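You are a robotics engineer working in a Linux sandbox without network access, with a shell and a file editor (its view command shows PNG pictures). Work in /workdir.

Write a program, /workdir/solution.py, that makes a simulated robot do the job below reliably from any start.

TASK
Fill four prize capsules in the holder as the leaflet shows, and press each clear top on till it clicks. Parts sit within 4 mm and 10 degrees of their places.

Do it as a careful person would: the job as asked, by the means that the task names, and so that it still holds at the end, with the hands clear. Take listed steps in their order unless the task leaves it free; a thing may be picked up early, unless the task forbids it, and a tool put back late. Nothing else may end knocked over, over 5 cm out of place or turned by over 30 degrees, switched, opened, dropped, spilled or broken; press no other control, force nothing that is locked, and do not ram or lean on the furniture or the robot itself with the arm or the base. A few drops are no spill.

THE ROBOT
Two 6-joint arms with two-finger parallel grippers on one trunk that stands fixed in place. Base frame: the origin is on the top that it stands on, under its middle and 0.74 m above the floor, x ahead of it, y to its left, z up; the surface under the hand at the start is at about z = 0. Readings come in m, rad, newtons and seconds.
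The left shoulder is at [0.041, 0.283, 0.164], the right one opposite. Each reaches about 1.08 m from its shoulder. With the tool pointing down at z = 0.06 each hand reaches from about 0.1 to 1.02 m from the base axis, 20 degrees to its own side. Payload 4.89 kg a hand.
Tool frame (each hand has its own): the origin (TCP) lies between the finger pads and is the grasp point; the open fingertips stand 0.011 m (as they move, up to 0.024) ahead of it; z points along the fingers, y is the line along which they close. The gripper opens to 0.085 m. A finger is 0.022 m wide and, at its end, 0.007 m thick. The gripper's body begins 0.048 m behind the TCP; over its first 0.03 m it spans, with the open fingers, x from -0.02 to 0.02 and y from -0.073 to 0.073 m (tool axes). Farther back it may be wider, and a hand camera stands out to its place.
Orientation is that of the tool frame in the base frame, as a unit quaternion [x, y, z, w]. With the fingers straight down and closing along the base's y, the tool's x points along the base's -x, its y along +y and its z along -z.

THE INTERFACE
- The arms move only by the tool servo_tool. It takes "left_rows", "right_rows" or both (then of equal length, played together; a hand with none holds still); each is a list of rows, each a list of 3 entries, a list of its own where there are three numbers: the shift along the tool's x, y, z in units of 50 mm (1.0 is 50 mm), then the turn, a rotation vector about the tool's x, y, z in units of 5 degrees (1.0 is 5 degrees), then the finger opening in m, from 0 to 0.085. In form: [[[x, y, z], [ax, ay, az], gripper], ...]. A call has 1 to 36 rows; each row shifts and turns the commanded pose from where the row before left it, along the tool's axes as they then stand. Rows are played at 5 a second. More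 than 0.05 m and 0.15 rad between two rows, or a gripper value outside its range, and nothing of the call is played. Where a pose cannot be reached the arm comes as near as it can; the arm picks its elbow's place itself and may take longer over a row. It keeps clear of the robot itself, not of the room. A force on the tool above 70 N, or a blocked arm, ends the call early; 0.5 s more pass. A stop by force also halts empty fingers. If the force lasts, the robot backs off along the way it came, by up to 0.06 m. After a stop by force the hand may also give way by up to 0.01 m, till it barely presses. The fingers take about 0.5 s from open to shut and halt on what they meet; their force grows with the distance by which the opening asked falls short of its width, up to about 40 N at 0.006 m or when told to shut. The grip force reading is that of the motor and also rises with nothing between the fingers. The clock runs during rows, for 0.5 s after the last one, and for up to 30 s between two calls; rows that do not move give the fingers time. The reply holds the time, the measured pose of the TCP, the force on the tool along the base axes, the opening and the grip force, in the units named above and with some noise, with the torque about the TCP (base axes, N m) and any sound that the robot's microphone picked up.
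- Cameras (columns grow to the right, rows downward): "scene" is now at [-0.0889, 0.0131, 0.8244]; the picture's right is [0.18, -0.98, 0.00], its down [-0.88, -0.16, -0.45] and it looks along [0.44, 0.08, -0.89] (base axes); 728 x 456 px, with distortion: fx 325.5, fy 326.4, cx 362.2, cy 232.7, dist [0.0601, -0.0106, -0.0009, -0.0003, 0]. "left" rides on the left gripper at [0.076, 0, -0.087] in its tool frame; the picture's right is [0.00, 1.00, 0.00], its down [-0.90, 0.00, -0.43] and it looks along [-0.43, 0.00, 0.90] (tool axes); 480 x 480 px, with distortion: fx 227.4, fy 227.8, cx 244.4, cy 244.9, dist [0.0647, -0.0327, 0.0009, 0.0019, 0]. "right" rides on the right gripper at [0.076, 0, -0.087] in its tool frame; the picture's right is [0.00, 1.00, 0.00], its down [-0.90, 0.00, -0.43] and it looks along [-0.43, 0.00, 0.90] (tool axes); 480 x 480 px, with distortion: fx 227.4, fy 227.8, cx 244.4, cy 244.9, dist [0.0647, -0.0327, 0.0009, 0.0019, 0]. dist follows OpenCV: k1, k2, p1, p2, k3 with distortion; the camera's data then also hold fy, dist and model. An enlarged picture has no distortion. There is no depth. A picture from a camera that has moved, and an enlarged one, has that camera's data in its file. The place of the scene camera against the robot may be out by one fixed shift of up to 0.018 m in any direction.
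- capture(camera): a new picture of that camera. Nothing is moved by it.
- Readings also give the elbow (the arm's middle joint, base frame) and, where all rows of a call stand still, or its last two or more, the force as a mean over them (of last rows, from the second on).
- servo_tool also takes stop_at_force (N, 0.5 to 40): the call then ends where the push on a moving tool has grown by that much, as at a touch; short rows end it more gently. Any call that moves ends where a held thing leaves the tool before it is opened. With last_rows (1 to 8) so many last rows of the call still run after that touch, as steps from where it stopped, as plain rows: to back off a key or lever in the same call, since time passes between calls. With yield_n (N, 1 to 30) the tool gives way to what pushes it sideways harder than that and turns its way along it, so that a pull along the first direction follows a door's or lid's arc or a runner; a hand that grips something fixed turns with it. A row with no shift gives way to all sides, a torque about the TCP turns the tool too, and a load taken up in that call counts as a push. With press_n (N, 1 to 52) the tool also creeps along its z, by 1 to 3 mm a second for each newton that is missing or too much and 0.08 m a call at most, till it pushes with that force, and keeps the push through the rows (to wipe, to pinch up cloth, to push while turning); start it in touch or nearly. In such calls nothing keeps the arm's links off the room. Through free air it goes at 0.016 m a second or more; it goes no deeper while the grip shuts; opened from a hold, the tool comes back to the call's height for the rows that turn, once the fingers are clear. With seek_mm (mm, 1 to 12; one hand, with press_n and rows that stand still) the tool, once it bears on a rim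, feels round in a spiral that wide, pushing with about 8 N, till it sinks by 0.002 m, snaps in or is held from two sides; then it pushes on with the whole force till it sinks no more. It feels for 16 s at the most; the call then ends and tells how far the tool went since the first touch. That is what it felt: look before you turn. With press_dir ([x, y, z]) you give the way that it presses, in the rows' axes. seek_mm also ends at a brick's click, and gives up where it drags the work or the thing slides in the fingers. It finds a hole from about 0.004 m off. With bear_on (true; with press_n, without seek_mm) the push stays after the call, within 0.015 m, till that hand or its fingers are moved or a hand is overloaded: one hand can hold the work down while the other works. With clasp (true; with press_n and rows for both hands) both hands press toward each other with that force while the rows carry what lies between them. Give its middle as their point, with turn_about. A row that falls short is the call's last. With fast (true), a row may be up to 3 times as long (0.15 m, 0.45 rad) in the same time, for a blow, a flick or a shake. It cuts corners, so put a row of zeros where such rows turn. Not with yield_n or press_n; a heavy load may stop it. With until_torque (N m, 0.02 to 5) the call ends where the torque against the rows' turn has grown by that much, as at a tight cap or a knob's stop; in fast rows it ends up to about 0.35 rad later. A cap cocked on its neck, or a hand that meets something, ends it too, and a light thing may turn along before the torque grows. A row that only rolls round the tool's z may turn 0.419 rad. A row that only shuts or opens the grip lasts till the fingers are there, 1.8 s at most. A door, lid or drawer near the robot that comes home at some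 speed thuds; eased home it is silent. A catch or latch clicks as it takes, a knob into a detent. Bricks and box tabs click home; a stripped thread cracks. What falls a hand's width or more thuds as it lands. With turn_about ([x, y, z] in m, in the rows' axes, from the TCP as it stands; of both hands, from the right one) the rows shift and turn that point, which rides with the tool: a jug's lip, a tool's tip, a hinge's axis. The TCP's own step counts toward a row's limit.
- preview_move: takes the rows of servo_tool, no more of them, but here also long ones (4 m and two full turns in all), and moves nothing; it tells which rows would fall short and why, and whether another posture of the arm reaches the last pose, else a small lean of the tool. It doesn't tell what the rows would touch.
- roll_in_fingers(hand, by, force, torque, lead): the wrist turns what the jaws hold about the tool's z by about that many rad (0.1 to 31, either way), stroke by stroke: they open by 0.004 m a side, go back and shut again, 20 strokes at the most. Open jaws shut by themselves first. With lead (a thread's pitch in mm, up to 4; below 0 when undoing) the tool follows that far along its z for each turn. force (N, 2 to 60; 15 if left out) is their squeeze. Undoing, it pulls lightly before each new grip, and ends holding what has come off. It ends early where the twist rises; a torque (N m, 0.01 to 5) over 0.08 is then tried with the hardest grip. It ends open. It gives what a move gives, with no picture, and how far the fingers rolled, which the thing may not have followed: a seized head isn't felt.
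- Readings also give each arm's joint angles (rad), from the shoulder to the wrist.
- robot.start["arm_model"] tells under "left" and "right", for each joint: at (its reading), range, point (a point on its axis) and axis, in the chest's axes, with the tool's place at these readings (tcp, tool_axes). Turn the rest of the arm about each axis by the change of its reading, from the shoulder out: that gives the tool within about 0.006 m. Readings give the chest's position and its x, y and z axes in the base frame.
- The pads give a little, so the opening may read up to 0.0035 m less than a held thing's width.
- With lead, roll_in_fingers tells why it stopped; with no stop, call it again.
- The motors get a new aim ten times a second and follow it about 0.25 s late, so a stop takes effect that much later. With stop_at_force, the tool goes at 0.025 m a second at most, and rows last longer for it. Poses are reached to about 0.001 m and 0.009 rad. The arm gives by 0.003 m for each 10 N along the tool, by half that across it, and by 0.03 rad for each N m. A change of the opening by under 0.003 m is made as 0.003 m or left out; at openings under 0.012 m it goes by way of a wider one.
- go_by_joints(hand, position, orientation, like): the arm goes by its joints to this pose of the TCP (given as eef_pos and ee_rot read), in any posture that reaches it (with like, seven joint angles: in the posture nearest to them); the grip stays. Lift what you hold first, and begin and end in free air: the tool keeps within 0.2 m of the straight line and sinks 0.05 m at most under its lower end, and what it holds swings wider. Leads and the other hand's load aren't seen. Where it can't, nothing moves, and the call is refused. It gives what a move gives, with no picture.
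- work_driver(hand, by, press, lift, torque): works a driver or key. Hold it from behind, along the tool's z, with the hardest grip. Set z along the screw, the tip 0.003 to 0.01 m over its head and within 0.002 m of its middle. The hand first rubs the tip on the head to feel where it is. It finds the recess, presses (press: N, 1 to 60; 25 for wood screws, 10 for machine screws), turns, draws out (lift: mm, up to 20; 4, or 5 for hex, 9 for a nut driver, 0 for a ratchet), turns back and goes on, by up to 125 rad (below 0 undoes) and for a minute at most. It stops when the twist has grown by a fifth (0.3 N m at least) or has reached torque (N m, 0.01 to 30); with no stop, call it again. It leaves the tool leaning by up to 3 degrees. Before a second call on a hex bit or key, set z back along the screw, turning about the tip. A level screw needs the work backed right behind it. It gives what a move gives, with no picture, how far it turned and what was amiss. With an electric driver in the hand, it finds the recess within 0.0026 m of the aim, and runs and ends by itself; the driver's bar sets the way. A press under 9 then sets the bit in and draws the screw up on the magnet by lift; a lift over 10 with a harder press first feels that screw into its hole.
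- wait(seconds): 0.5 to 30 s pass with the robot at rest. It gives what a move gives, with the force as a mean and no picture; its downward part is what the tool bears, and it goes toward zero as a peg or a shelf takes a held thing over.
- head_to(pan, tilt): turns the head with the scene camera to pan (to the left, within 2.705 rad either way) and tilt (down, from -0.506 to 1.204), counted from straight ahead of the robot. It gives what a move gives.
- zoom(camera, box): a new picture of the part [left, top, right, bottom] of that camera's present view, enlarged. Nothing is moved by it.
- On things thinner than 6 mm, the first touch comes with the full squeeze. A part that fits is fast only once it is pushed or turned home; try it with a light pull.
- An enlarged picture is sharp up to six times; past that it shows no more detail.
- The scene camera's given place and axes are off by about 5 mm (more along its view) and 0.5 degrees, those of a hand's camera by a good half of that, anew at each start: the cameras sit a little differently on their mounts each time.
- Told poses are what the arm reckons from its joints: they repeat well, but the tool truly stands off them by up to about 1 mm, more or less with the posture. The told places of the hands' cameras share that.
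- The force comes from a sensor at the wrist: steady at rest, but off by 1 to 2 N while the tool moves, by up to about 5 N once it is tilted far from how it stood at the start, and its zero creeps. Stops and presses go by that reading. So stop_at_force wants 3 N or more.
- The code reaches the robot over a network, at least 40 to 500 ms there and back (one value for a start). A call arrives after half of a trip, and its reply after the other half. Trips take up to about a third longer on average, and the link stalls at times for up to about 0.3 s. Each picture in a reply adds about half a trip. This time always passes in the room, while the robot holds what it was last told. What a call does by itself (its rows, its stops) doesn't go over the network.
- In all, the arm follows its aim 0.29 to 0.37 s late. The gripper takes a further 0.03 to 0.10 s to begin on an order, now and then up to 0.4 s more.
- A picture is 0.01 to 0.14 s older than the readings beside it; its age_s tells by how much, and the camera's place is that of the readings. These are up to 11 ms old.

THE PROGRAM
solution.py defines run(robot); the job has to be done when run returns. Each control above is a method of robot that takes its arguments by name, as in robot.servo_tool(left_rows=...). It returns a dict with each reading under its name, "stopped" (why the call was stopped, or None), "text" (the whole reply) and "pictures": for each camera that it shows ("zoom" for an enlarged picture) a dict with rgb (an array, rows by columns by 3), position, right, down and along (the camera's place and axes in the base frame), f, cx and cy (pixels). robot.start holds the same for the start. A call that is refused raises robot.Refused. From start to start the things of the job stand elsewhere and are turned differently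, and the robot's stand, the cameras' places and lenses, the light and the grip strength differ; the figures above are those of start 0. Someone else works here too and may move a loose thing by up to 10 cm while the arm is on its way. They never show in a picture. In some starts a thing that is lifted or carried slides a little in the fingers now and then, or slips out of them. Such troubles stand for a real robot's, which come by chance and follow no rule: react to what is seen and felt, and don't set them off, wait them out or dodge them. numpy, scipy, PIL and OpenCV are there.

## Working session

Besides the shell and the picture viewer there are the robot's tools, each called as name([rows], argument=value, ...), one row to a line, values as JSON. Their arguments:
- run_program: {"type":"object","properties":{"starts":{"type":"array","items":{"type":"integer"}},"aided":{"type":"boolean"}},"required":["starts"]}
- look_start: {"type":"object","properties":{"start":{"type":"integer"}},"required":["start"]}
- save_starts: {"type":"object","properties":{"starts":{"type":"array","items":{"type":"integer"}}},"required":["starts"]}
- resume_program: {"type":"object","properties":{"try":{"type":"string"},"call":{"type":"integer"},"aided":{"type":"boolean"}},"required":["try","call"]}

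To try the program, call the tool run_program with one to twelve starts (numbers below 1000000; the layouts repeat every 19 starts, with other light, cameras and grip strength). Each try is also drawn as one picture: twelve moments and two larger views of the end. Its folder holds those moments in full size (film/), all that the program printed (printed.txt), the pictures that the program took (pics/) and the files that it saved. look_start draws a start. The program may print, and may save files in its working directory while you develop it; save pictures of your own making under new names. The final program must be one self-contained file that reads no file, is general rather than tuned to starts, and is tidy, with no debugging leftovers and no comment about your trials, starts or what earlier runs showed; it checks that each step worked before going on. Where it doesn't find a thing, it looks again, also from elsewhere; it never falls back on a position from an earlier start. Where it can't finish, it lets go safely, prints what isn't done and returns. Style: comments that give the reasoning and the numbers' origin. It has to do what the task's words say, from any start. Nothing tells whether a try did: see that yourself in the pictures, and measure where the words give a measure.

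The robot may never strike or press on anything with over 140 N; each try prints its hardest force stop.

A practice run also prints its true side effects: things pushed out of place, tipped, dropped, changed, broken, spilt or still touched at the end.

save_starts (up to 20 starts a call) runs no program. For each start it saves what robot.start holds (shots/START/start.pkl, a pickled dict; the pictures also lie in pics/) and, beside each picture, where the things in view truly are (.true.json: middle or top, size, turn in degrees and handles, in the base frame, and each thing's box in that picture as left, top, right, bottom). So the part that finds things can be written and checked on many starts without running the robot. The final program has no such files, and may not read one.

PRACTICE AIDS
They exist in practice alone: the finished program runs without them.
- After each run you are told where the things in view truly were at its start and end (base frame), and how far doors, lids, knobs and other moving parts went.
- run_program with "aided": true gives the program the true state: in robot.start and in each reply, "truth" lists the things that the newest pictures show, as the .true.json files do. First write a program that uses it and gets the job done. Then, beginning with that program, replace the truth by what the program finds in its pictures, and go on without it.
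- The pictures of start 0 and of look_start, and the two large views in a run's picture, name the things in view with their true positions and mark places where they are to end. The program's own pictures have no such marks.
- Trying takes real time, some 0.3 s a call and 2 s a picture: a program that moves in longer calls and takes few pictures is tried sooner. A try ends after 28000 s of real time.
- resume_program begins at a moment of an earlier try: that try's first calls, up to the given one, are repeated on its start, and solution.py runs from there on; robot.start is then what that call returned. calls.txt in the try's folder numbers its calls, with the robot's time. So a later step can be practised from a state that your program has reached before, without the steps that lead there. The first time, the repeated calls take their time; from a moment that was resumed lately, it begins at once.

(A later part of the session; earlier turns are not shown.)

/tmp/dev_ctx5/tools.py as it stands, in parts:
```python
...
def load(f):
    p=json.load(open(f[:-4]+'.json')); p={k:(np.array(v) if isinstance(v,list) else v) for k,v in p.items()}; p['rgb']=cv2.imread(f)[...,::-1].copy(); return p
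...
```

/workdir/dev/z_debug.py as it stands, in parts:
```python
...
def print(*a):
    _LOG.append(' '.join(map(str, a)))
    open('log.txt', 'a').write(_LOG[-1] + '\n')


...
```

View /workdir/tmp/a.png

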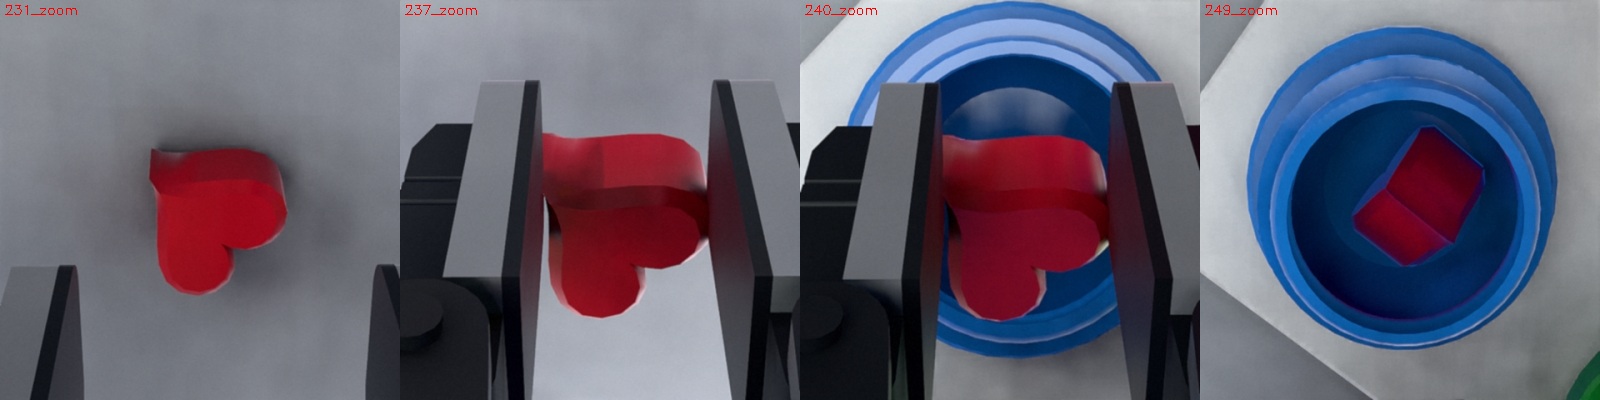

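```bash
cd /workdir; ls runs/028_start14 runs/ | head -60; cat dev/x_heart.py; cat dev/x_drop2.py; cat tmp/tail.py
```

```text
runs/:
002_start0
003_start0
004_start0
005_start0
006_start0
007_start0
008_start0
009_start0
010_start0
011_start0
012_start27
012_start46
012_start65
012_start8
013_start19
013_start23
013_start30
014_start23
015_start19
015_start23
015_start30
015_start36
016_start24
016_start26
017_start26
018_start0
018_start23
018_start8
019_start0
019_start23
019_start8
020_start0
020_start23
020_start26
020_start8
021_start1
021_start10
021_start11
021_start12
021_start2
021_start3
021_start5
021_start6
021_start7
021_start9
022_start0
022_start23
023_start0
023_start12
023_start23
023_start3
024_start0
024_start12
024_start23
025_start10
025_start12
025_start3
025_start6
026_start10

# ================================================================== heart grip experiment
def _truth(job, thing, place):
    job.hand.look(place, 0.04)
    return _true(thing.kind, place)

VARIANTS = [(42, 0.001), (42, 0.003), (47, 0.003), (37, 0.0), (32, -0.001), (47, 0.0045)]


def _run(robot):
    job = Job(robot); job.prepare(); table = job.table
    rng = np.random.default_rng(int(abs(robot.start['left_eef_pos'][0]) * 1e5))
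    moved = False
    for v in list(rng.permutation(len(VARIANTS))) * 3:
        nose, behind = VARIANTS[v]
        TAILS['heart'] = Tail((nose * rng.choice([-1, 1]),), behind, 0.0203, 0.55, 0.0023)
        for attempt in range(4):
            try:
                thing = job.find('heart', 'blue')
                if not moved or thing.axes[2, 2] < 0.9:
                    job.bring(thing); moved = True
                    continue
                hand = job.hand
                for k in range(2):
                    gs = np.array([tail_grip(thing, y, lean) for lean in (1, -1) for y in windings(yaw_of(thing.axes) + np.radians(TAILS['heart'].noses) + np.pi * (lean < 0), 2 * np.pi)])
                    cost = job.grip_costs(hand, thing, gs)
                    if np.isinf(cost.min()):
                        moved = False
                        raise Trouble('no grip')
                    grip = gs[cost.argmin()]
                    if k == 0:
                        hand.travel(backed(grip, HOVER), gap=open_for(thing)); job.inspect(thing)
                t0 = _true('heart', thing.place)
                hand.play(backed(grip, 0.02)); hand.land(grip)
                hand.set_gap(0.0163)
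                held, gap = hand.holds(), hand.gap
                t1 = _truth(job, thing, thing.place)
                n = yaw_of(thing.axes) + np.radians(TAILS['heart'].noses[0]); sg = np.sign(TAILS['heart'].noses[0])
                d = (np.array(t1['centre']) - t0['centre']) @ about_z(n) * [1, sg, 1]
                e = (thing.place - t0['centre']) @ about_z(n) * [1, sg, 1]
                l = (hand.place - grip[:3]) @ about_z(n) * [1, sg, 1]
                _say('GRIP', nose, behind, int(sg), held, gap, 'moved', np.round(d[:2] * 1e3, 1).tolist(), 'turn', sg * wrapped(t1['yaw'] - t0['yaw'], 360), 'seen', np.round(e[:2] * 1e3, 1).tolist(), 'land', np.round(l * 1e3, 1).tolist())
                hand.set_gap(0.034); hand.withdraw(HOVER)
                thing.place[:2] = t1['centre'][:2]
                job.inspect(thing)
                break
            except (Trouble, robot.Refused) as trouble:
                print(trouble); job.recover()

# ================================================================== drop experiment 2
def _truth(job, thing, place):
    job.hand.look(place, 0.04)
    return _true(thing.kind, place)

# name: (pick pitch, release pitch, corner height over the floor)
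def _v(*names):
    return {n: (0.0, np.radians(int(n[1:3])), int(n[4:]) / 1000 + 0.0005) for n in names}
VARIANTS = {'heart': _v('t28_19', 't35_19', 't42_19', 't35_21'),
            'star': _v('t28_19', 't35_19', 't35_21'), 'flower': _v('t28_19', 't35_19', 't35_21')}
ENDS = {'heart': ((113.5, -113.5), -0.0065, 0.0), 'star': ((0, 72, 144, 216, 288), -0.0055, 0.012),
        'flower': ((0, 72, 144, 216, 288), -0.0045, 0.012)}
ENDS['heart'] = ((113.5, -113.5), -0.006, 0.012)


def _cands(thing, p0, lobes):
    noses, at, _ = ((180,), -0.0035, 0) if lobes else ENDS[thing.kind]
    out = []
    for nose in noses:
        n = yaw_of(thing.axes) + np.radians(nose)
        for s in (1, -1):
            for k in (-1, 0, 1):
                yaw = wrapped(n + (0 if s > 0 else np.pi)) + 2 * np.pi * k
                if abs(yaw) < 4.8:
                    corner = np.r_[(thing.place + at * heading(np.array(n)))[:2], 0.0095]
                    y = -0.002 * thing.axes[:, 0] @ heading(np.array(yaw + np.pi / 2)) if thing.kind == 'heart' else 0.0
                    out.append((s, pose_with(np.array([-s * 0.011, y, fingertip(0.019)]), corner, yaw, s * p0), corner))
    return out


def _run(robot):
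    job = Job(robot); job.prepare(); table = job.table
    rng = np.random.default_rng(int(abs(robot.start['left_eef_pos'][0]) * 1e5))
    out = []
    for kind in ENDS:
        moved = False
        for variant in list(rng.permutation(list(VARIANTS[kind]))) * (4 if kind == 'heart' else 2):
            p0, p1, H = VARIANTS[kind][variant]
            for attempt in range(4):
                try:
                    thing = job.find(kind, 'blue')
                    if not moved or thing.axes[2, 2] < 0.9:
                        job.bring(thing); moved = True
                        continue
                    hand = job.hand
                    want = None
                    for k in range(2):
                        cs = _cands(thing, p0, variant[0] == 'L')
                        g = np.array([c[1] for c in cs])
                        ends = np.array([pose_with(np.array([-s * 0.011, 0, fingertip(0.019)]), np.r_[c[:2], H], p[3], s * p1) for s, p, c in cs])
                        cost = hand.choice(g, 0.034, thing) + hand.choice(backed(g, HOVER), 0.034, thing) + hand.choice(ends, 0.034, thing) + hand.choice(backed(ends, HOVER), 0.034, thing) + 0.3 * abs(g[:, 3] - hand.pose[3])
                        if want is not None:
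                            cost = cost + 100 * (abs(g[:, 3] - want) > 0.3)
                        i = cost.argmin()
                        if cost[i] > 50:
                            moved = False
                            raise Trouble('no grip')
                        if k == 0:
                            want = g[i, 3]
                            hand.travel(backed(g[i], HOVER), gap=open_for(thing)); job.inspect(thing)
                    if thing.axes[2, 2] < 0.9:
                        continue
                    s, grip, corner = cs[i]
                    hand.play(backed(grip, 0.02)); hand.land(grip)
                    hand.set_gap(ENDS[kind][2])
                    if not hand.holds():
                        raise Trouble(f'missed {hand.gap}')
                    table.loose.remove(thing)
                    thing.place, thing.axes = (thing.place - hand.place) @ hand.axes, hand.axes.T @ thing.axes
                    hand.load = thing
                    gap0 = hand.gap
                    end = pose_with(np.array([-s * 0.011, 0, fingertip(hand.gap)]), np.r_[corner[:2], H], grip[3], s * p1)
                    hand.play(raised(hand.pose, 0.025), step=0.012, still=20); hand.travel(raised(end, 0.008))
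                    hand.land(end)
                    if not hand.holds():
                        _say('LOST', kind, variant, gap0)
                        raise Trouble('lost')
                    place = hand.place + hand.axes @ thing.place
                    t0 = _truth(job, thing, place); gap, sq = hand.gap, hand.squeeze
                    h = (hand.place + hand.axes @ [-s * 0.011, 0, fingertip(gap)])[2]
                    hand.set_gap(gap + 0.0015)
                    thing.place, thing.axes, hand.load = np.r_[place[:2], 0.0075], np.eye(3), None
                    table.loose.append(thing); job.scene = thing.place
                    hand.withdraw(HOVER)
                    t1 = _truth(job, thing, thing.place)
                    frame = about_z(grip[3] + (0 if s > 0 else np.pi))
                    d = (np.array(t1['centre']) - t0['centre']) @ frame
                    out.append(dict(kind=kind, v=str(variant), s=s, d=d, yaw=wrapped(t1['yaw'] - t0['yaw'], 360), tilt=t1['tilt'], tilt0=t0['tilt'], gap0=gap0, gap=gap, sq=sq, z0=t0['centre'][2], h=h))
                    _say('DROP', out[-1])
                    _pickle.dump(out, open('drops.pkl', 'wb'))
                    thing.place[:2] = t1['centre'][:2]
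                    hand.set_gap(0.034)
                    job.inspect(thing)
                    break
                except (Trouble, robot.Refused) as trouble:
                    print(trouble); job.recover()
import sys; sys.path.insert(0,'/workdir/dev')
from off import *
S=build('a_head.py','b1_view.py','b2_parts.py')
o=S.heart_outline()[:,:2]
h=o[S.cv2.convexHull(o.astype(np.float32),returnPoints=False)[:,0]]
d=np.vstack([np.linspace(h[i],h[(i+1)%len(h)],40,endpoint=False) for i in range(len(h))])
print(np.round(h*1e3,1).tolist())
for th in range(0,181,8):
    n=S.heading(np.radians(th))[:2]; v=S.heading(np.radians(th+90))[:2]
    s=''
    for b in (0.0008,0.002,0.0035,0.005):
        m=d@n<=-b; p=d[m]; a=p[(p@v).argmax()]; c=p[(p@v).argmin()]
        def slope(q,sg):
            if q@n<-b-0.0003: return 0
            i=np.linalg.norm(d-q,axis=1).argmin(); t=d[(i+1)%len(d)]-d[i-1]
            return np.degrees(np.arctan(abs(t@v)/abs(t@n)))
        skew=np.degrees(np.arctan2((a-c)@n,(a-c)@v))
        s+=f' | w{(a-c)@v*1e3:.1f} off{(a+c)@v/2*1e3:+.1f} sl{slope(a,1):2.0f},{slope(c,-1):2.0f} sk{skew:+3.0f}'
    print(th,f'nose{(d@n).max()*1e3:.1f}',s)
L=pickle.load(open('/workdir/tmp/layouts.pkl','rb'))
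P=np.array([a['centre'][:2] for k in L for a in L[k] if 'capsule' in a['name'] or 'prize' in a['name']])
print(P.min(0),P.max(0),np.sort(np.linalg.norm(P,axis=1))[:12].round(3)); print(P[np.argsort(np.linalg.norm(P,axis=1))[:12]].round(3).tolist()); print(P[np.argsort(P[:,0])[:8]].round(3).tolist())
```

```bash
cd /workdir; for r in runs/02[3-9]_* runs/030_*; do [ -f $r/solution.py ] && grep -H "'heart': Tail" $r/solution.py; done | head -30; grep -l "slipped\|missed" runs/*/log.txt | head -50
```

```text
runs/025_start10/solution.py:TAILS = {'heart': Tail((32, -32), 0.001, 0.0203, 0.55, 0.0023),
runs/025_start12/solution.py:TAILS = {'heart': Tail((32, -32), 0.001, 0.0203, 0.55, 0.0023),
runs/025_start3/solution.py:TAILS = {'heart': Tail((32, -32), 0.001, 0.0203, 0.55, 0.0023),
runs/025_start6/solution.py:TAILS = {'heart': Tail((32, -32), 0.001, 0.0203, 0.55, 0.0023),
runs/026_start10/solution.py:TAILS = {'heart': Tail((32, -32), 0.001, 0.0203, 0.55, 0.0023),
runs/026_start12/solution.py:TAILS = {'heart': Tail((32, -32), 0.001, 0.0203, 0.55, 0.0023),
runs/026_start3/solution.py:TAILS = {'heart': Tail((32, -32), 0.001, 0.0203, 0.55, 0.0023),
runs/026_start6/solution.py:TAILS = {'heart': Tail((32, -32), 0.001, 0.0203, 0.55, 0.0023),
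runs/027_start12/solution.py:TAILS = {'heart': Tail((32, -32), 0.001, 0.0203, 0.55, 0.0023),
runs/027_start6/solution.py:TAILS = {'heart': Tail((32, -32), 0.001, 0.0203, 0.55, 0.0023),
runs/028_start13/solution.py:TAILS = {'heart': Tail((47, -47), 0.001, 0.0205, 0.55, 0.0023),
runs/028_start14/solution.py:TAILS = {'heart': Tail((47, -47), 0.001, 0.0205, 0.55, 0.0023),
runs/028_start15/solution.py:TAILS = {'heart': Tail((47, -47), 0.001, 0.0205, 0.55, 0.0023),
runs/028_start16/solution.py:TAILS = {'heart': Tail((47, -47), 0.001, 0.0205, 0.55, 0.0023),
runs/028_start17/solution.py:TAILS = {'heart': Tail((47, -47), 0.001, 0.0205, 0.55, 0.0023),
runs/028_start18/solution.py:TAILS = {'heart': Tail((47, -47), 0.001, 0.0205, 0.55, 0.0023),
runs/028_start38/solution.py:TAILS = {'heart': Tail((47, -47), 0.001, 0.0205, 0.55, 0.0023),
runs/028_start4/solution.py:TAILS = {'heart': Tail((47, -47), 0.001, 0.0205, 0.55, 0.0023),
runs/028_start43/solution.py:TAILS = {'heart': Tail((47, -47), 0.001, 0.0205, 0.55, 0.0023),
runs/028_start45/solution.py:TAILS = {'heart': Tail((47, -47), 0.001, 0.0205, 0.55, 0.0023),
runs/021_start11/log.txt
runs/021_start2/log.txt
runs/021_start7/log.txt
runs/022_start0/log.txt
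runs/023_start12/log.txt
runs/023_start23/log.txt
runs/023_start3/log.txt
runs/024_start12/log.txt
runs/024_start23/log.txt
runs/026_start12/log.txt
runs/026_start3/log.txt
runs/026_start6/log.txt
runs/028_start14/log.txt
runs/028_start15/log.txt
runs/028_start17/log.txt
runs/028_start18/log.txt
runs/028_start38/log.txt
runs/031_start0/log.txt
runs/031_start9/log.txt
```

```bash
cd /workdir; for r in runs/02[1-8]_*; do grep -n "slipped\|missed" $r/log.txt | while IFS=: read n rest; do echo "$r: $(head -$n $r/log.txt | grep ' pick ' | tail -1 | cut -c1-70) => ${rest:14:30} || $(tail -n +$n $r/log.txt | grep -m1 ' lie ' | sed 's/.*lie//' | cut -c1-110)"; done; done; echo; cat runs/029*/log.txt runs/030*/log.txt 2>/dev/null | grep GRIP | sed 's/.*GRIP//' | sort | cut -c1-130; ls -d runs/029* runs/030*
```

```text
runs/021_start11: [78 118s] pick yellow left [0.412, 0.388, 0.032, 1.396, 0.0] => llow slipped out of the finger ||  yellow l [0.403, 0.386, 0.014] q 0.76 err [-0.2, 0.2, 0.0] tilt 0/0
runs/021_start11: [293 419s] pick flower left [0.405, 0.258, 0.034, -2.637, 0.0] => rt slipped out of the fingers ||  flower l [0.389, 0.213, 0.009] q 0.91 err [-0.4, -0.0, -0.1] yaw 90 tilt 90/90
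runs/021_start2: [348 570s] pick die right [0.052, -0.08, 0.029, 1.396, -0.2] => slipped out of the fingers ||  die r [0.189, -0.216, 0.009] q 0.80 err [0.7, 0.5, 0.0] yaw -100 tilt 90/90
runs/021_start7: [251 355s] pick heart right [0.419, -0.24, 0.034, -0.04, 0.0] => t slipped out of the fingers ||  heart r [0.2, -0.216, 0.01] q 0.97 err [-1.4, -0.4, -0.2] yaw -164 tilt 90/90
runs/021_start7: [271 379s] pick heart right [0.2, -0.216, 0.031, -0.275, -0.0] => rt slipped out of the fingers ||  heart r [0.2, -0.216, 0.01] q 0.97 err [-1.1, -0.4, -0.2] yaw -164 tilt 90/90
runs/021_start7: [346 480s] pick die right [0.158, 0.094, 0.037, -0.528, 0.0] => slipped out of the fingers ||  die r [0.181, 0.08, 0.009] q 0.90 err [-0.4, 0.0, 0.0] yaw -0 tilt 0/0
runs/022_start0: [60 96s] pick heart right [0.347, -0.199, 0.028, 0.214, -0.0] =>  ||  heart r [0.386, -0.259, 0.008] q 0.94 err [1.0, 0.6, 0.0] yaw 1 tilt 0/0
runs/022_start0: [144 234s] pick heart right [0.359, -0.225, 0.029, -1.475, -0.55] =>  ||  heart r [0.391, -0.285, 0.008] q 0.96 err [0.9, 0.2, 0.0] yaw -0 tilt 0/0
runs/023_start12: [132 230s] pick heart right [0.25, -0.167, 0.027, -0.726, 0.75] => ed out of the fingers ||  heart r [0.311, -0.17, 0.008] q 0.96 err [0.3, -0.3, 0.0] yaw -180 tilt 0/180
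runs/023_start23: [696 1044s] pick flower right [0.398, 0.115, 0.028, 0.226, -0.0] => ed out of the fingers ||  flower r [0.391, 0.127, 0.008] q 0.86 err [-1.0, -0.1, 0.0] yaw -71 tilt 0/0
runs/023_start3: [100 162s] pick heart right [0.47, -0.218, 0.028, -0.686, -0.0] => ssed the heart ||  heart r [0.437, -0.153, 0.008] q 0.96 err [0.7, -0.5, 0.0] yaw -0 tilt 0/0
runs/023_start3: [112 180s] pick heart right [0.439, -0.15, 0.028, -0.683, -0.0] => ped out of the fingers ||  heart r [0.447, -0.203, 0.008] q 0.96 err [0.1, -0.6, 0.0] yaw 180 tilt 0/180
runs/023_start3: [130 207s] pick heart right [0.445, -0.205, 0.028, -0.843, -0.0] => ed out of the fingers ||  heart r [0.401, -0.184, 0.007] q 0.97 err [0.3, 0.3, 0.1] yaw 89 tilt 90/90
runs/023_start3: [148 233s] pick heart right [0.395, -0.176, 0.029, -1.158, -0.55] => ed out of the fingers ||  heart r [0.311, -0.14, 0.007] q 0.88 err [1.0, 0.0, -4.5] yaw 1 tilt 0/47
runs/024_start12: [60 107s] pick heart right [0.081, -0.209, 0.028, -1.382, -0.2] =>  ||  heart r [0.258, -0.158, 0.007] q 0.97 err [0.5, -0.1, -0.0] yaw 0 tilt 0/0
runs/024_start12: [60 107s] pick heart right [0.081, -0.209, 0.028, -1.382, -0.2] =>  ||  heart r [0.243, -0.126, 0.008] q 0.96 err [0.3, -0.4, 0.0] yaw 1 tilt 0/0
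runs/024_start12: [60 107s] pick heart right [0.081, -0.209, 0.028, -1.382, -0.2] =>  ||  heart r [0.239, -0.122, 0.008] q 0.96 err [1.0, 0.2, 0.0] yaw -0 tilt 0/0
runs/024_start12: [60 107s] pick heart right [0.081, -0.209, 0.028, -1.382, -0.2] =>  ||  heart r [0.237, -0.117, 0.008] q 0.97 err [0.9, 0.1, 0.0] yaw 1 tilt 0/0
runs/024_start12: [60 107s] pick heart right [0.081, -0.209, 0.028, -1.382, -0.2] =>  ||  heart r [0.222, -0.097, 0.008] q 0.97 err [0.5, -0.2, 0.0] yaw 0 tilt 0/0
runs/024_start12: [60 107s] pick heart right [0.081, -0.209, 0.028, -1.382, -0.2] =>  ||  heart r [0.22, -0.095, 0.008] q 0.96 err [0.4, 0.2, 0.0] yaw -0 tilt 0/0
runs/024_start12: [60 107s] pick heart right [0.081, -0.209, 0.028, -1.382, -0.2] =>  ||  heart r [0.22, -0.095, 0.008] q 0.96 err [0.4, -0.4, 0.0] yaw -0 tilt 0/0
runs/024_start12: [60 107s] pick heart right [0.081, -0.209, 0.028, -1.382, -0.2] =>  ||  heart r [0.22, -0.095, 0.007] q 0.96 err [0.1, -0.3, -0.0] yaw 1 tilt 0/0
runs/024_start12: [60 107s] pick heart right [0.081, -0.209, 0.028, -1.382, -0.2] =>  ||  heart r [0.22, -0.095, 0.008] q 0.96 err [0.2, -0.2, 0.0] yaw -0 tilt 0/0
runs/024_start12: [60 107s] pick heart right [0.081, -0.209, 0.028, -1.382, -0.2] =>  ||  heart r [0.22, -0.095, 0.008] q 0.96 err [0.7, -0.2, 0.0] yaw 0 tilt 0/0
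runs/024_start12: [60 107s] pick heart right [0.081, -0.209, 0.028, -1.382, -0.2] =>  ||  heart r [0.22, -0.095, 0.008] q 0.95 err [0.8, -0.3, 0.0] yaw 0 tilt 0/0
runs/024_start12: [60 107s] pick heart right [0.081, -0.209, 0.028, -1.382, -0.2] => ed out of the fingers ||  heart r [0.22, -0.098, 0.008] q 0.96 err [0.5, -0.9, 0.0] yaw -0 tilt 0/0
runs/024_start12: [60 107s] pick heart right [0.081, -0.209, 0.028, -1.382, -0.2] =>  ||  heart r [0.219, -0.098, 0.008] q 0.96 err [0.9, -0.7, 0.0] yaw 0 tilt 0/0
runs/024_start12: [60 107s] pick heart right [0.081, -0.209, 0.028, -1.382, -0.2] =>  ||  heart r [0.219, -0.098, 0.008] q 0.96 err [0.9, -0.6, 0.0] yaw -0 tilt 0/0
runs/024_start12: [60 107s] pick heart right [0.081, -0.209, 0.028, -1.382, -0.2] =>  ||  heart r [0.218, -0.097, 0.008] q 0.96 err [0.3, -0.5, 0.0] yaw -1 tilt 0/0
runs/024_start12: [60 107s] pick heart right [0.081, -0.209, 0.028, -1.382, -0.2] =>  ||  heart r [0.216, -0.095, 0.008] q 0.96 err [0.9, -0.3, 0.0] yaw 0 tilt 0/0
runs/024_start12: [60 107s] pick heart right [0.081, -0.209, 0.028, -1.382, -0.2] =>  ||  heart r [0.215, -0.095, 0.008] q 0.96 err [0.5, -0.2, 0.0] yaw -1 tilt 0/0
runs/024_start12: [60 107s] pick heart right [0.081, -0.209, 0.028, -1.382, -0.2] =>  ||  heart r [0.215, -0.095, 0.008] q 0.96 err [1.2, -1.0, 0.0] yaw -1 tilt 0/0
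runs/024_start12: [60 107s] pick heart right [0.081, -0.209, 0.028, -1.382, -0.2] =>  ||  heart r [0.215, -0.095, 0.008] q 0.96 err [1.0, -0.9, 0.0] yaw 0 tilt 0/0
runs/024_start12: [60 107s] pick heart right [0.081, -0.209, 0.028, -1.382, -0.2] =>  ||  heart r [0.214, -0.095, 0.008] q 0.96 err [1.1, -0.7, 0.0] yaw -1 tilt 0/0
runs/024_start12: [60 107s] pick heart right [0.081, -0.209, 0.028, -1.382, -0.2] =>  ||  heart r [0.214, -0.094, 0.008] q 0.96 err [0.5, -0.3, 0.0] yaw -0 tilt 0/0
runs/024_start12: [60 107s] pick heart right [0.081, -0.209, 0.028, -1.382, -0.2] => ed out of the fingers ||  heart r [0.214, -0.094, 0.008] q 0.96 err [0.8, -0.2, 0.0] yaw 0 tilt 0/0
runs/024_start12: [60 107s] pick heart right [0.081, -0.209, 0.028, -1.382, -0.2] => ed out of the fingers ||  heart r [0.214, -0.094, 0.008] q 0.96 err [0.9, -0.2, 0.0] yaw 0 tilt 0/0
runs/024_start12: [60 107s] pick heart right [0.081, -0.209, 0.028, -1.382, -0.2] => ed out of the fingers ||  heart r [0.213, -0.095, 0.008] q 0.96 err [1.1, -0.7, 0.0] yaw 0 tilt 0/0
runs/024_start12: [60 107s] pick heart right [0.081, -0.209, 0.028, -1.382, -0.2] =>  ||  heart r [0.214, -0.094, 0.008] q 0.96 err [0.7, -0.0, 0.0] yaw -1 tilt 0/0
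runs/024_start12: [60 107s] pick heart right [0.081, -0.209, 0.028, -1.382, -0.2] =>  ||  heart r [0.214, -0.094, 0.008] q 0.96 err [0.3, -0.4, 0.0] yaw -0 tilt 0/0
runs/024_start12: [60 107s] pick heart right [0.081, -0.209, 0.028, -1.382, -0.2] =>  ||  heart r [0.215, -0.094, 0.008] q 0.96 err [1.0, -0.1, 0.0] yaw 0 tilt 0/0
runs/024_start12: [60 107s] pick heart right [0.081, -0.209, 0.028, -1.382, -0.2] => ed out of the fingers ||  heart r [0.216, -0.094, 0.007] q 0.96 err [0.7, -0.1, -0.0] yaw 0 tilt 0/0
runs/024_start12: [60 107s] pick heart right [0.081, -0.209, 0.028, -1.382, -0.2] => ed out of the fingers ||  heart r [0.216, -0.096, 0.008] q 0.95 err [0.6, -0.2, 0.0] yaw -1 tilt 0/0
runs/024_start12: [453 690s] pick heart right [0.215, -0.096, 0.028, -2.012, -0.0] =>  ||  heart r [0.237, -0.18, 0.008] q 0.96 err [1.3, -0.6, 0.0] yaw -0 tilt 0/0
runs/024_start12: [453 690s] pick heart right [0.215, -0.096, 0.028, -2.012, -0.0] =>  ||  heart r [0.238, -0.179, 0.008] q 0.96 err [0.8, -0.2, 0.0] yaw 0 tilt 0/0
runs/024_start12: [453 690s] pick heart right [0.215, -0.096, 0.028, -2.012, -0.0] =>  ||  heart r [0.232, -0.162, 0.007] q 0.96 err [0.9, -0.8, -0.0] yaw 1 tilt 0/0
runs/024_start12: [514 780s] pick heart right [0.232, -0.162, 0.028, -1.926, -0.0] =>  ||  heart r [0.231, -0.169, 0.008] q 0.96 err [0.6, -0.1, 0.0] yaw 0 tilt 0/0
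runs/024_start12: [514 780s] pick heart right [0.232, -0.162, 0.028, -1.926, -0.0] => ed out of the fingers ||  heart r [0.256, -0.291, 0.007] q 0.97 err [1.0, -0.3, 0.1] yaw 90 tilt 90/90
runs/024_start12: [562 857s] pick heart right [0.267, -0.299, 0.027, -0.398, 0.75] => ed out of the fingers ||  heart r [0.274, -0.312, 0.008] q 0.96 err [1.2, -0.0, 0.0] yaw 180 tilt 0/180
runs/024_start12: [579 884s] pick heart right [0.278, -0.316, 0.028, -0.175, 0.2] =>  ||  heart r [0.259, -0.199, 0.008] q 0.96 err [0.9, 0.2, 0.0] yaw -179 tilt 0/180
runs/024_start12: [579 884s] pick heart right [0.278, -0.316, 0.028, -0.175, 0.2] =>  ||  heart r [0.257, -0.193, 0.008] q 0.96 err [1.0, -0.5, 0.0] yaw -179 tilt 0/180
runs/024_start12: [579 884s] pick heart right [0.278, -0.316, 0.028, -0.175, 0.2] =>  ||  heart r [0.256, -0.191, 0.008] q 0.96 err [0.5, -0.4, 0.0] yaw -179 tilt 0/180
runs/024_start12: [579 884s] pick heart right [0.278, -0.316, 0.028, -0.175, 0.2] =>  ||  heart r [0.252, -0.184, 0.008] q 0.96 err [0.4, -0.4, 0.0] yaw 179 tilt 0/180
runs/024_start12: [579 884s] pick heart right [0.278, -0.316, 0.028, -0.175, 0.2] =>  ||  heart r [0.253, -0.184, 0.008] q 0.96 err [0.7, -0.4, 0.0] yaw -180 tilt 0/180
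runs/024_start12: [579 884s] pick heart right [0.278, -0.316, 0.028, -0.175, 0.2] =>  ||  heart r [0.252, -0.183, 0.008] q 0.96 err [1.1, -0.5, 0.0] yaw 180 tilt 0/180
runs/024_start12: [579 884s] pick heart right [0.278, -0.316, 0.028, -0.175, 0.2] =>  ||  heart r [0.252, -0.182, 0.008] q 0.96 err [0.7, 0.2, 0.0] yaw 179 tilt 0/180
runs/024_start12: [579 884s] pick heart right [0.278, -0.316, 0.028, -0.175, 0.2] =>  ||  heart r [0.251, -0.18, 0.008] q 0.96 err [1.1, -0.1, 0.0] yaw 179 tilt 0/180
runs/024_start12: [579 884s] pick heart right [0.278, -0.316, 0.028, -0.175, 0.2] =>  ||  heart r [0.251, -0.178, 0.008] q 0.96 err [0.6, -0.7, 0.0] yaw 180 tilt 0/180
runs/024_start12: [579 884s] pick heart right [0.278, -0.316, 0.028, -0.175, 0.2] =>  ||  heart r [0.25, -0.176, 0.008] q 0.96 err [0.7, -0.1, 0.0] yaw -180 tilt 0/180
runs/024_start12: [579 884s] pick heart right [0.278, -0.316, 0.028, -0.175, 0.2] =>  ||  heart r [0.249, -0.174, 0.008] q 0.96 err [0.2, -0.1, 0.0] yaw -180 tilt 0/180
runs/024_start12: [579 884s] pick heart right [0.278, -0.316, 0.028, -0.175, 0.2] =>  ||  heart r [0.248, -0.172, 0.008] q 0.96 err [0.5, -0.3, 0.0] yaw 180 tilt 0/180
runs/024_start12: [579 884s] pick heart right [0.278, -0.316, 0.028, -0.175, 0.2] =>  ||  heart r [0.246, -0.167, 0.008] q 0.96 err [0.5, -0.3, 0.0] yaw 180 tilt 0/180
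runs/024_start12: [579 884s] pick heart right [0.278, -0.316, 0.028, -0.175, 0.2] =>  ||  heart r [0.248, -0.153, 0.008] q 0.96 err [1.0, -0.3, 0.0] yaw -180 tilt 0/180
runs/024_start12: [780 1187s] pick heart right [0.251, -0.152, 0.028, -1.19, -0.0] =>  ||  heart r [0.258, -0.178, 0.008] q 0.96 err [0.2, -0.2, 0.0] yaw -180 tilt 0/180
runs/024_start12: [780 1187s] pick heart right [0.251, -0.152, 0.028, -1.19, -0.0] =>  ||  heart r [0.259, -0.178, 0.008] q 0.96 err [0.6, 0.4, 0.0] yaw -179 tilt 0/180
runs/024_start12: [780 1187s] pick heart right [0.251, -0.152, 0.028, -1.19, -0.0] =>  ||  heart r [0.258, -0.174, 0.008] q 0.96 err [1.0, -0.5, 0.0] yaw -180 tilt 0/180
runs/024_start12: [780 1187s] pick heart right [0.251, -0.152, 0.028, -1.19, -0.0] =>  ||  heart r [0.258, -0.172, 0.008] q 0.97 err [0.6, -0.3, 0.0] yaw -179 tilt 0/180
runs/024_start12: [780 1187s] pick heart right [0.251, -0.152, 0.028, -1.19, -0.0] =>  ||  heart r [0.25, -0.152, 0.008] q 0.96 err [0.7, -1.0, 0.0] yaw -180 tilt 0/180
runs/024_start12: [780 1187s] pick heart right [0.251, -0.152, 0.028, -1.19, -0.0] =>  ||  star r [0.125, -0.118, 0.008] q 0.94 err [0.7, 0.3, 0.0] yaw -144 tilt 0/0
runs/024_start12: [871 1322s] pick star right [0.124, -0.118, 0.028, -1.899, -0.0] => ed out of the fingers ||  star r [0.064, -0.163, 0.008] q 0.95 err [1.4, 0.2, 0.0] yaw 36 tilt 0/180
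runs/024_start12: [1016 1563s] pick flower left [0.31, 0.395, 0.028, -0.554, 0.2] => ed out of the fingers ||  flower l [0.296, 0.309, 0.008] q 0.78 err [0.6, -0.6, 0.0] yaw 0 tilt 0/0
runs/024_start23: [60 98s] pick heart right [0.098, -0.171, 0.028, -0.042, -0.0] =>  ||  heart r [0.297, -0.129, 0.008] q 0.96 err [-1.3, -0.4, 0.0] yaw 0 tilt 0/0
runs/024_start23: [156 239s] pick heart right [0.291, -0.156, 0.027, 0.803, 0.75] =>  ||  heart r [0.276, -0.14, 0.008] q 0.96 err [-0.4, -0.4, 0.0] yaw -179 tilt 0/180
runs/024_start23: [355 541s] pick heart right [0.266, -0.193, 0.028, -0.084, -0.0] =>  ||  heart r [0.293, -0.129, 0.008] q 0.96 err [-0.8, -0.7, 0.0] yaw -180 tilt 0/180
runs/024_start23: [355 541s] pick heart right [0.266, -0.193, 0.028, -0.084, -0.0] => ed out of the fingers ||  heart r [0.281, -0.152, 0.007] q 0.97 err [-0.7, -0.2, 0.1] yaw -90 tilt 90/90
runs/024_start23: [632 946s] pick flower right [0.398, 0.115, 0.028, 0.234, -0.0] =>  ||  flower r [0.398, 0.289, 0.008] q 0.84 err [-0.6, -0.4, 0.0] yaw -1 tilt 0/0
runs/026_start12: [164 272s] pick heart right [0.25, -0.15, 0.034, 2.598, 0.0] => gers missed the heart ||  heart r [0.271, -0.161, 0.008] q 0.95 err [0.7, -0.4, 0.0] yaw 0 tilt 0/0
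runs/026_start3: [159 255s] pick heart right [0.427, -0.14, 0.034, 0.997, 0.0] => gers missed the heart ||  heart r [0.445, -0.119, 0.008] q 0.96 err [0.6, 0.5, 0.0] yaw -0 tilt 0/0
runs/026_start3: [174 277s] pick heart right [0.438, -0.13, 0.034, 1.308, 0.0] => gers missed the heart ||  heart r [0.443, -0.108, 0.008] q 0.96 err [0.5, 0.3, 0.0] yaw -0 tilt 0/0
runs/026_start3: [189 298s] pick heart right [0.431, -0.109, 0.034, 0.363, 0.0] => gers missed the heart ||  heart r [0.448, -0.102, 0.008] q 0.95 err [0.5, -0.0, 0.0] yaw 1 tilt 0/0
runs/026_start3: [204 319s] pick heart right [0.443, -0.114, 0.034, 0.928, 0.0] => gers missed the heart ||  heart r [0.473, -0.07, 0.008] q 0.95 err [0.7, -0.1, 0.0] yaw 1 tilt 0/0
runs/026_start3: [249 384s] pick heart right [0.459, -0.212, 0.034, 2.647, 0.0] => gers missed the heart ||  heart r [0.482, -0.225, 0.008] q 0.96 err [-0.4, 0.3, 0.0] yaw 0 tilt 0/0
runs/026_start3: [261 402s] pick heart right [0.47, -0.22, 0.034, 2.499, 0.0] => gers missed the heart ||  heart r [0.49, -0.235, 0.008] q 0.95 err [-0.3, 0.3, 0.0] yaw 0 tilt 0/0
runs/026_start3: [273 420s] pick heart right [0.482, -0.225, 0.034, 2.519, 0.0] => gers missed the heart ||  heart r [0.504, -0.241, 0.008] q 0.95 err [0.4, -0.1, 0.0] yaw -1 tilt 0/0
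runs/026_start6: [178 266s] pick heart right [0.161, -0.157, 0.034, 0.297, 0.0] => gers missed the heart ||  heart r [0.183, -0.149, 0.008] q 0.97 err [0.4, 1.5, 0.0] yaw -1 tilt 0/0
runs/026_start6: [193 285s] pick heart right [0.173, -0.157, 0.034, 0.339, 0.0] => gers missed the heart ||  heart r [0.196, -0.152, 0.008] q 0.96 err [0.7, 1.5, 0.0] yaw 0 tilt 0/0
runs/026_start6: [208 304s] pick heart right [0.183, -0.15, 0.034, 0.078, 0.0] => gers missed the heart ||  heart r [0.208, -0.144, 0.008] q 0.96 err [-0.2, 0.9, 0.0] yaw 0 tilt 0/0
runs/026_start6: [223 323s] pick heart right [0.196, -0.147, 0.034, -0.055, 0.0] => gers missed the heart ||  heart r [0.211, -0.146, 0.008] q 0.97 err [-0.0, 0.3, 0.0] yaw -0 tilt 0/0
runs/028_start14: [159 235s] pick heart right [0.419, 0.007, 0.034, 0.645, 0.0] => gers missed the heart ||  heart r [0.396, -0.011, 0.008] q 0.95 err [0.4, -0.3, 0.0] yaw 0 tilt 0/0
runs/028_start15: [74 132s] pick green left [0.154, 0.137, 0.032, 1.92, 0.0] => t slipped out of the fingers ||  green l [0.385, 0.022, 0.014] q 0.77 err [1.3, -0.8, 0.0] tilt 0/0
runs/028_start15: [130 225s] pick blue left [0.053, 0.1, 0.032, -1.396, 0.0] =>  slipped out of the fingers ||  blue r [0.15, 0.087, 0.014] q 0.76 err [0.5, 0.1, -0.0] tilt 0/0
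runs/028_start15: [230 393s] pick heart right [0.281, -0.188, 0.034, 1.779, 0.0] => gers missed the heart ||  heart r [0.286, -0.208, 0.008] q 0.94 err [0.1, 0.7, 0.0] yaw 1 tilt 0/0
runs/028_start15: [245 417s] pick heart right [0.297, -0.201, 0.034, 0.832, 0.0] => gers missed the heart ||  heart r [0.284, -0.214, 0.008] q 0.95 err [0.2, -0.3, 0.0] yaw 1 tilt 0/0
runs/028_start17: [177 254s] pick heart left [0.203, -0.041, 0.034, 0.112, 0.0] => t slipped out of the fingers ||  heart l [0.2, -0.019, 0.01] q 0.97 err [0.3, -0.5, -0.2] yaw -177 tilt 90/90
runs/028_start17: [250 365s] pick heart right [0.204, -0.056, 0.03, 0.192, -0.55] => gers missed the heart ||  heart r [0.219, -0.053, 0.01] q 0.96 err [-0.7, -0.3, -0.2] yaw 164 tilt 90/90
runs/028_start17: [529 754s] pick top right [0.405, -0.163, 0.023, 0.0, 0.0] =>  slipped out of the fingers ||  top r [0.175, 0.112, 0.014] q 0.66 err [-0.4, -0.3, 0.0] tilt 0/0
runs/028_start18: [235 406s] pick star right [0.369, -0.293, 0.034, 0.728, 0.0] =>  slipped out of the fingers ||  star r [0.391, -0.165, 0.01] q 0.97 err [0.2, 0.0, 1.2] yaw 90 tilt 90/90
runs/028_start38: [143 222s] pick heart right [0.36, -0.199, 0.034, 0.112, 0.0] => gers missed the heart ||  heart r [0.339, -0.199, 0.008] q 0.95 err [1.1, -0.3, 0.0] yaw -1 tilt 0/0

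runs/029_start14
runs/030_start14
```

```bash
cd /workdir; python3 - <<'E'
import pickle,glob,numpy as np,collections
D=collections.defaultdict(list)
for f in glob.glob('runs/*/drops.pkl'):
    for d in pickle.load(open(f,'rb')):
        D[f.split('/')[1][:3],d['kind'],d['v']].append(d)
for k in sorted(D):
    v=D[k]; print(k,len(v),'flat',sum(d['tilt']<10 for d in v),'shift',np.round(np.mean([d['d'][:2] for d in v if d['tilt']<10] or [[0,0]],0)*1e3,1))
E
grep -h "heart" runs/02[68]_*/log.txt | grep -A1 "held.*tilt 3" | grep -v "^--" | cut -c1-150 | head -60
```

```text
('020', 'die', np.str_('A')) 8 flat 8 shift [0.8 0.5]
('020', 'die', np.str_('B')) 8 flat 8 shift [-2.3 -3.2]
('020', 'die', np.str_('C')) 4 flat 4 shift [ 0.3 -4.2]
('020', 'die', np.str_('D')) 4 flat 4 shift [-1.   0.8]
('020', 'die', np.str_('E')) 4 flat 4 shift [ 1.  -2.1]
('020', 'die', np.str_('F')) 4 flat 4 shift [2.5 0.5]
('020', 'flower', np.str_('A')) 5 flat 4 shift [-2.1 -9.2]
('020', 'flower', np.str_('B')) 7 flat 5 shift [0.9 3.9]
('020', 'flower', np.str_('C')) 3 flat 2 shift [-5.9 -3.4]
('020', 'flower', np.str_('D')) 3 flat 2 shift [-0.1 15.7]
('020', 'flower', np.str_('E')) 2 flat 2 shift [  2.8 -14. ]
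('020', 'flower', np.str_('F')) 3 flat 3 shift [-2.4  8.6]
('020', 'heart', np.str_('A')) 8 flat 3 shift [15.8 -2.9]
('020', 'heart', np.str_('B')) 8 flat 4 shift [-10.6  -5.4]
('020', 'heart', np.str_('C')) 4 flat 0 shift [0. 0.]
('020', 'heart', np.str_('D')) 4 flat 2 shift [-4.7  3.3]
('020', 'heart', np.str_('E')) 3 flat 2 shift [-3.9  1.7]
('020', 'heart', np.str_('F')) 4 flat 0 shift [0. 0.]
('020', 'star', np.str_('A')) 8 flat 4 shift [0.8 1.3]
('020', 'star', np.str_('B')) 8 flat 6 shift [ 1.1 -1.9]
('020', 'star', np.str_('C')) 4 flat 3 shift [ -3.4 -14.9]
('020', 'star', np.str_('D')) 4 flat 2 shift [ -2.9 -12.2]
('020', 'star', np.str_('E')) 2 flat 1 shift [-22.   2.]
('020', 'star', np.str_('F')) 4 flat 1 shift [ -4.7 -19. ]
('022', 'flower', 'flat20') 4 flat 4 shift [-1.5 -0.1]
('022', 'flower', 't20_20') 4 flat 3 shift [-3.9 -6.6]
('022', 'flower', 't35_20') 4 flat 4 shift [-9.8 -1.1]
('022', 'flower', 't35_25') 4 flat 4 shift [-12.3  -2.3]
('022', 'flower', 't43_22') 4 flat 4 shift [-14.1   0.4]
('022', 'heart', 'flat20') 4 flat 2 shift [ 7.7 -2. ]
('022', 'heart', 't20_20') 4 flat 0 shift [0. 0.]
('022', 'heart', 't35_20') 4 flat 2 shift [-11.4  -3.8]
('022', 'heart', 't35_25') 4 flat 1 shift [-10.1  -3.8]
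('022', 'heart', 't43_22') 4 flat 2 shift [-12.2  -4.4]
('022', 'star', 'flat20') 4 flat 3 shift [-2.2 -0.8]
('022', 'star', 't20_20') 4 flat 4 shift [-9.6 -3.8]
('022', 'star', 't35_20') 4 flat 4 shift [-10.2  -0.2]
('022', 'star', 't35_25') 4 flat 4 shift [-11.1  -0. ]
('022', 'star', 't43_22') 4 flat 4 shift [-13.6  -0.9]
('023', 'flower', 't42_20') 7 flat 7 shift [-14.4   2. ]
('023', 'flower', 't42_24') 7 flat 3 shift [-15.2   0.7]
('023', 'flower', 't48_22') 7 flat 6 shift [-19.1   0.3]
('023', 'heart', 'L42_24') 5 flat 2 shift [-8.3  4.4]
('023', 'heart', 'L50_24') 3 flat 1 shift [-10.  -1.]
('023', 'heart', 't42_20') 9 flat 4 shift [-12.9  -1.7]
('023', 'heart', 't42_24') 9 flat 4 shift [-17.1  -1.5]
('023', 'heart', 't48_20') 9 flat 5 shift [-13.9  -0.8]
('023', 'heart', 't48_24') 9 flat 3 shift [-20.8  -0.1]
('023', 'heart', 't54_22') 9 flat 4 shift [-7.4  3.9]
('023', 'star', 't42_20') 8 flat 7 shift [-12.4   0.5]
('023', 'star', 't42_24') 8 flat 5 shift [-19.8  -0.6]
('023', 'star', 't48_22') 8 flat 7 shift [-15.9  -1.1]
('024', 'flower', 't28_19') 6 flat 6 shift [-8.2 -1. ]
('024', 'flower', 't35_19') 6 flat 6 shift [-10.8   1.1]
('024', 'flower', 't35_21') 6 flat 6 shift [-13.2   0.2]
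('024', 'heart', 't28_19') 8 flat 5 shift [-4.7  2.9]
('024', 'heart', 't35_19') 8 flat 5 shift [-8.2  2.4]
('024', 'heart', 't35_21') 8 flat 4 shift [-8.4  4.1]
('024', 'heart', 't42_19') 8 flat 4 shift [-9.   7.2]
('024', 'star', 't28_19') 6 flat 6 shift [-5.5  2.5]
('024', 'star', 't35_19') 6 flat 6 shift [-9.9 -0.9]
('024', 'star', 't35_21') 6 flat 5 shift [-14.5   1.7]
[156 218s]  held heart q 0.91 moved [-0.8, 0.2, -0.7] err [-0.2, -0.3, 0.8] yaw 9 tilt 32/32 | exp err [0.2, -0.4, -0.2] yaw 8 tilt 32/32 gap 0.0204 1
[164 229s]  lie heart r [0.244, -0.094, 0.019] q 0.82 err [-0.5, -0.1, -0.0] yaw -2 tilt 0/0
[185 305s]  held heart q 0.88 moved [-0.3, 0.3, -0.3] err [0.1, -0.6, -0.3] yaw -9 tilt 33/31 | exp err [0.0, -0.2, -0.7] yaw -8 tilt 31/31 gap 0.0204
[193 317s]  lie heart r [0.242, -0.045, 0.019] q 0.79 err [-0.6, -1.6, -0.0] yaw -4 tilt 0/0
[297 456s]  held heart q 0.92 moved [-0.1, 0.0, -0.3] err [-0.0, 0.5, -0.3] yaw -9 tilt 33/32 | exp err [-0.0, 0.5, -0.6] yaw -9 tilt 33/32 gap 0.0205
[305 468s]  lie heart r [0.245, 0.007, 0.019] q 0.81 err [0.8, 0.5, -0.0] yaw 1 tilt 0/0
[247 355s]  held heart q 0.83 moved [-0.1, 0.2, -0.5] err [-0.4, 1.1, 0.6] yaw -7 tilt 31/31 | exp err [-0.6, 0.8, 0.2] yaw -8 tilt 31/31 gap 0.0204 1
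[257 369s]  lie heart r [0.242, -0.04, 0.019] q 0.92 err [-0.6, 0.3, -0.0] yaw 2 tilt 0/0
[188 300s]  held heart q 0.80 moved [0.6, -0.6, 0.2] err [-0.5, 0.1, -0.1] yaw 10 tilt 31/31 | exp err [0.4, 0.1, -0.3] yaw 10 tilt 32/31 gap 0.0213 2
[196 312s]  lie heart r [0.243, 0.06, 0.019] q 0.90 err [-1.0, 0.1, -0.0] yaw -0 tilt 0/0
[183 270s]  held heart q 0.92 moved [-0.3, 0.5, -0.0] err [1.1, -0.2, -0.5] yaw -10 tilt 32/31 | exp err [0.7, 0.2, -0.7] yaw -10 tilt 32/31 gap 0.021
[191 281s]  lie heart r [0.246, -0.047, 0.019] q 0.86 err [0.7, 1.0, -0.0] yaw -1 tilt 0/0
[269 456s]  held heart q 0.89 moved [0.2, -0.9, 0.0] err [-0.2, 0.7, -0.2] yaw 11 tilt 32/31 | exp err [-1.0, 0.2, -0.1] yaw 11 tilt 32/31 gap 0.0207 
[279 472s]  lie heart r [0.194, -0.089, 0.019] q 0.83 err [1.3, 0.9, -0.0] yaw -1 tilt 0/0
[164 249s]  held heart q 0.81 moved [0.2, 0.9, 0.1] err [1.0, 0.0, -0.2] yaw 13 tilt 32/32 | exp err [0.5, -0.7, -0.3] yaw 13 tilt 32/32 gap 0.0212 17
[172 261s]  lie heart r [0.245, -0.136, 0.019] q 0.91 err [0.4, 0.7, -0.0] yaw -0 tilt 0/0
[290 426s]  held heart q 0.83 moved [-0.0, -0.3, -0.1] err [-0.7, -0.3, 0.2] yaw 169 tilt 32/149 | exp err [-1.0, -0.2, 0.2] yaw 170 tilt 32/149 gap 0
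[298 437s]  lie heart r [0.245, 0.053, 0.019] q 0.93 err [-0.3, -0.3, -0.0] yaw -179 tilt 0/180
[149 257s]  held heart q 0.85 moved [-0.6, -0.7, -0.3] err [0.9, 0.8, -0.4] yaw -12 tilt 32/32 | exp err [1.7, 0.6, -1.0] yaw -12 tilt 32/32 gap 0.020
[157 270s]  lie heart l [0.243, 0.008, 0.019] q 0.83 err [1.4, 0.8, -0.0] yaw 1 tilt 0/0
[167 262s]  held heart q 0.87 moved [1.1, -0.3, 0.3] err [-0.1, 0.5, -0.3] yaw 11 tilt 31/32 | exp err [-0.9, 0.9, 0.5] yaw 12 tilt 31/32 gap 0.0204 1
[175 273s]  lie heart r [0.195, -0.041, 0.019] q 0.85 err [0.9, -0.3, -0.0] yaw -0 tilt 0/0
[186 274s]  held heart q 0.87 moved [0.1, -0.4, 0.0] err [-0.1, 0.0, -0.2] yaw 10 tilt 31/31 | exp err [0.3, 0.2, -0.2] yaw 10 tilt 31/31 gap 0.0213 1
[194 285s]  lie heart r [0.242, 0.062, 0.019] q 0.91 err [-0.6, 0.7, -0.0] yaw -2 tilt 0/0
[205 407s]  held heart q 0.89 moved [-0.7, 1.4, -0.1] err [1.3, 0.0, 0.4] yaw -9 tilt 32/31 | exp err [0.6, 1.4, -0.0] yaw -9 tilt 32/31 gap 0.0212 17
[213 422s]  lie heart l [0.244, 0.003, 0.019] q 0.81 err [0.2, -1.8, -0.0] yaw 7 tilt 0/0
[185 274s]  held heart q 0.85 moved [-0.0, 0.7, -0.0] err [0.1, 0.2, 0.3] yaw -9 tilt 31/31 | exp err [0.6, -0.3, 0.3] yaw -9 tilt 31/31 gap 0.0211 19
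[193 285s]  lie heart r [0.243, -0.143, 0.019] q 0.91 err [-0.2, -0.1, -0.0] yaw 1 tilt 0/0
```

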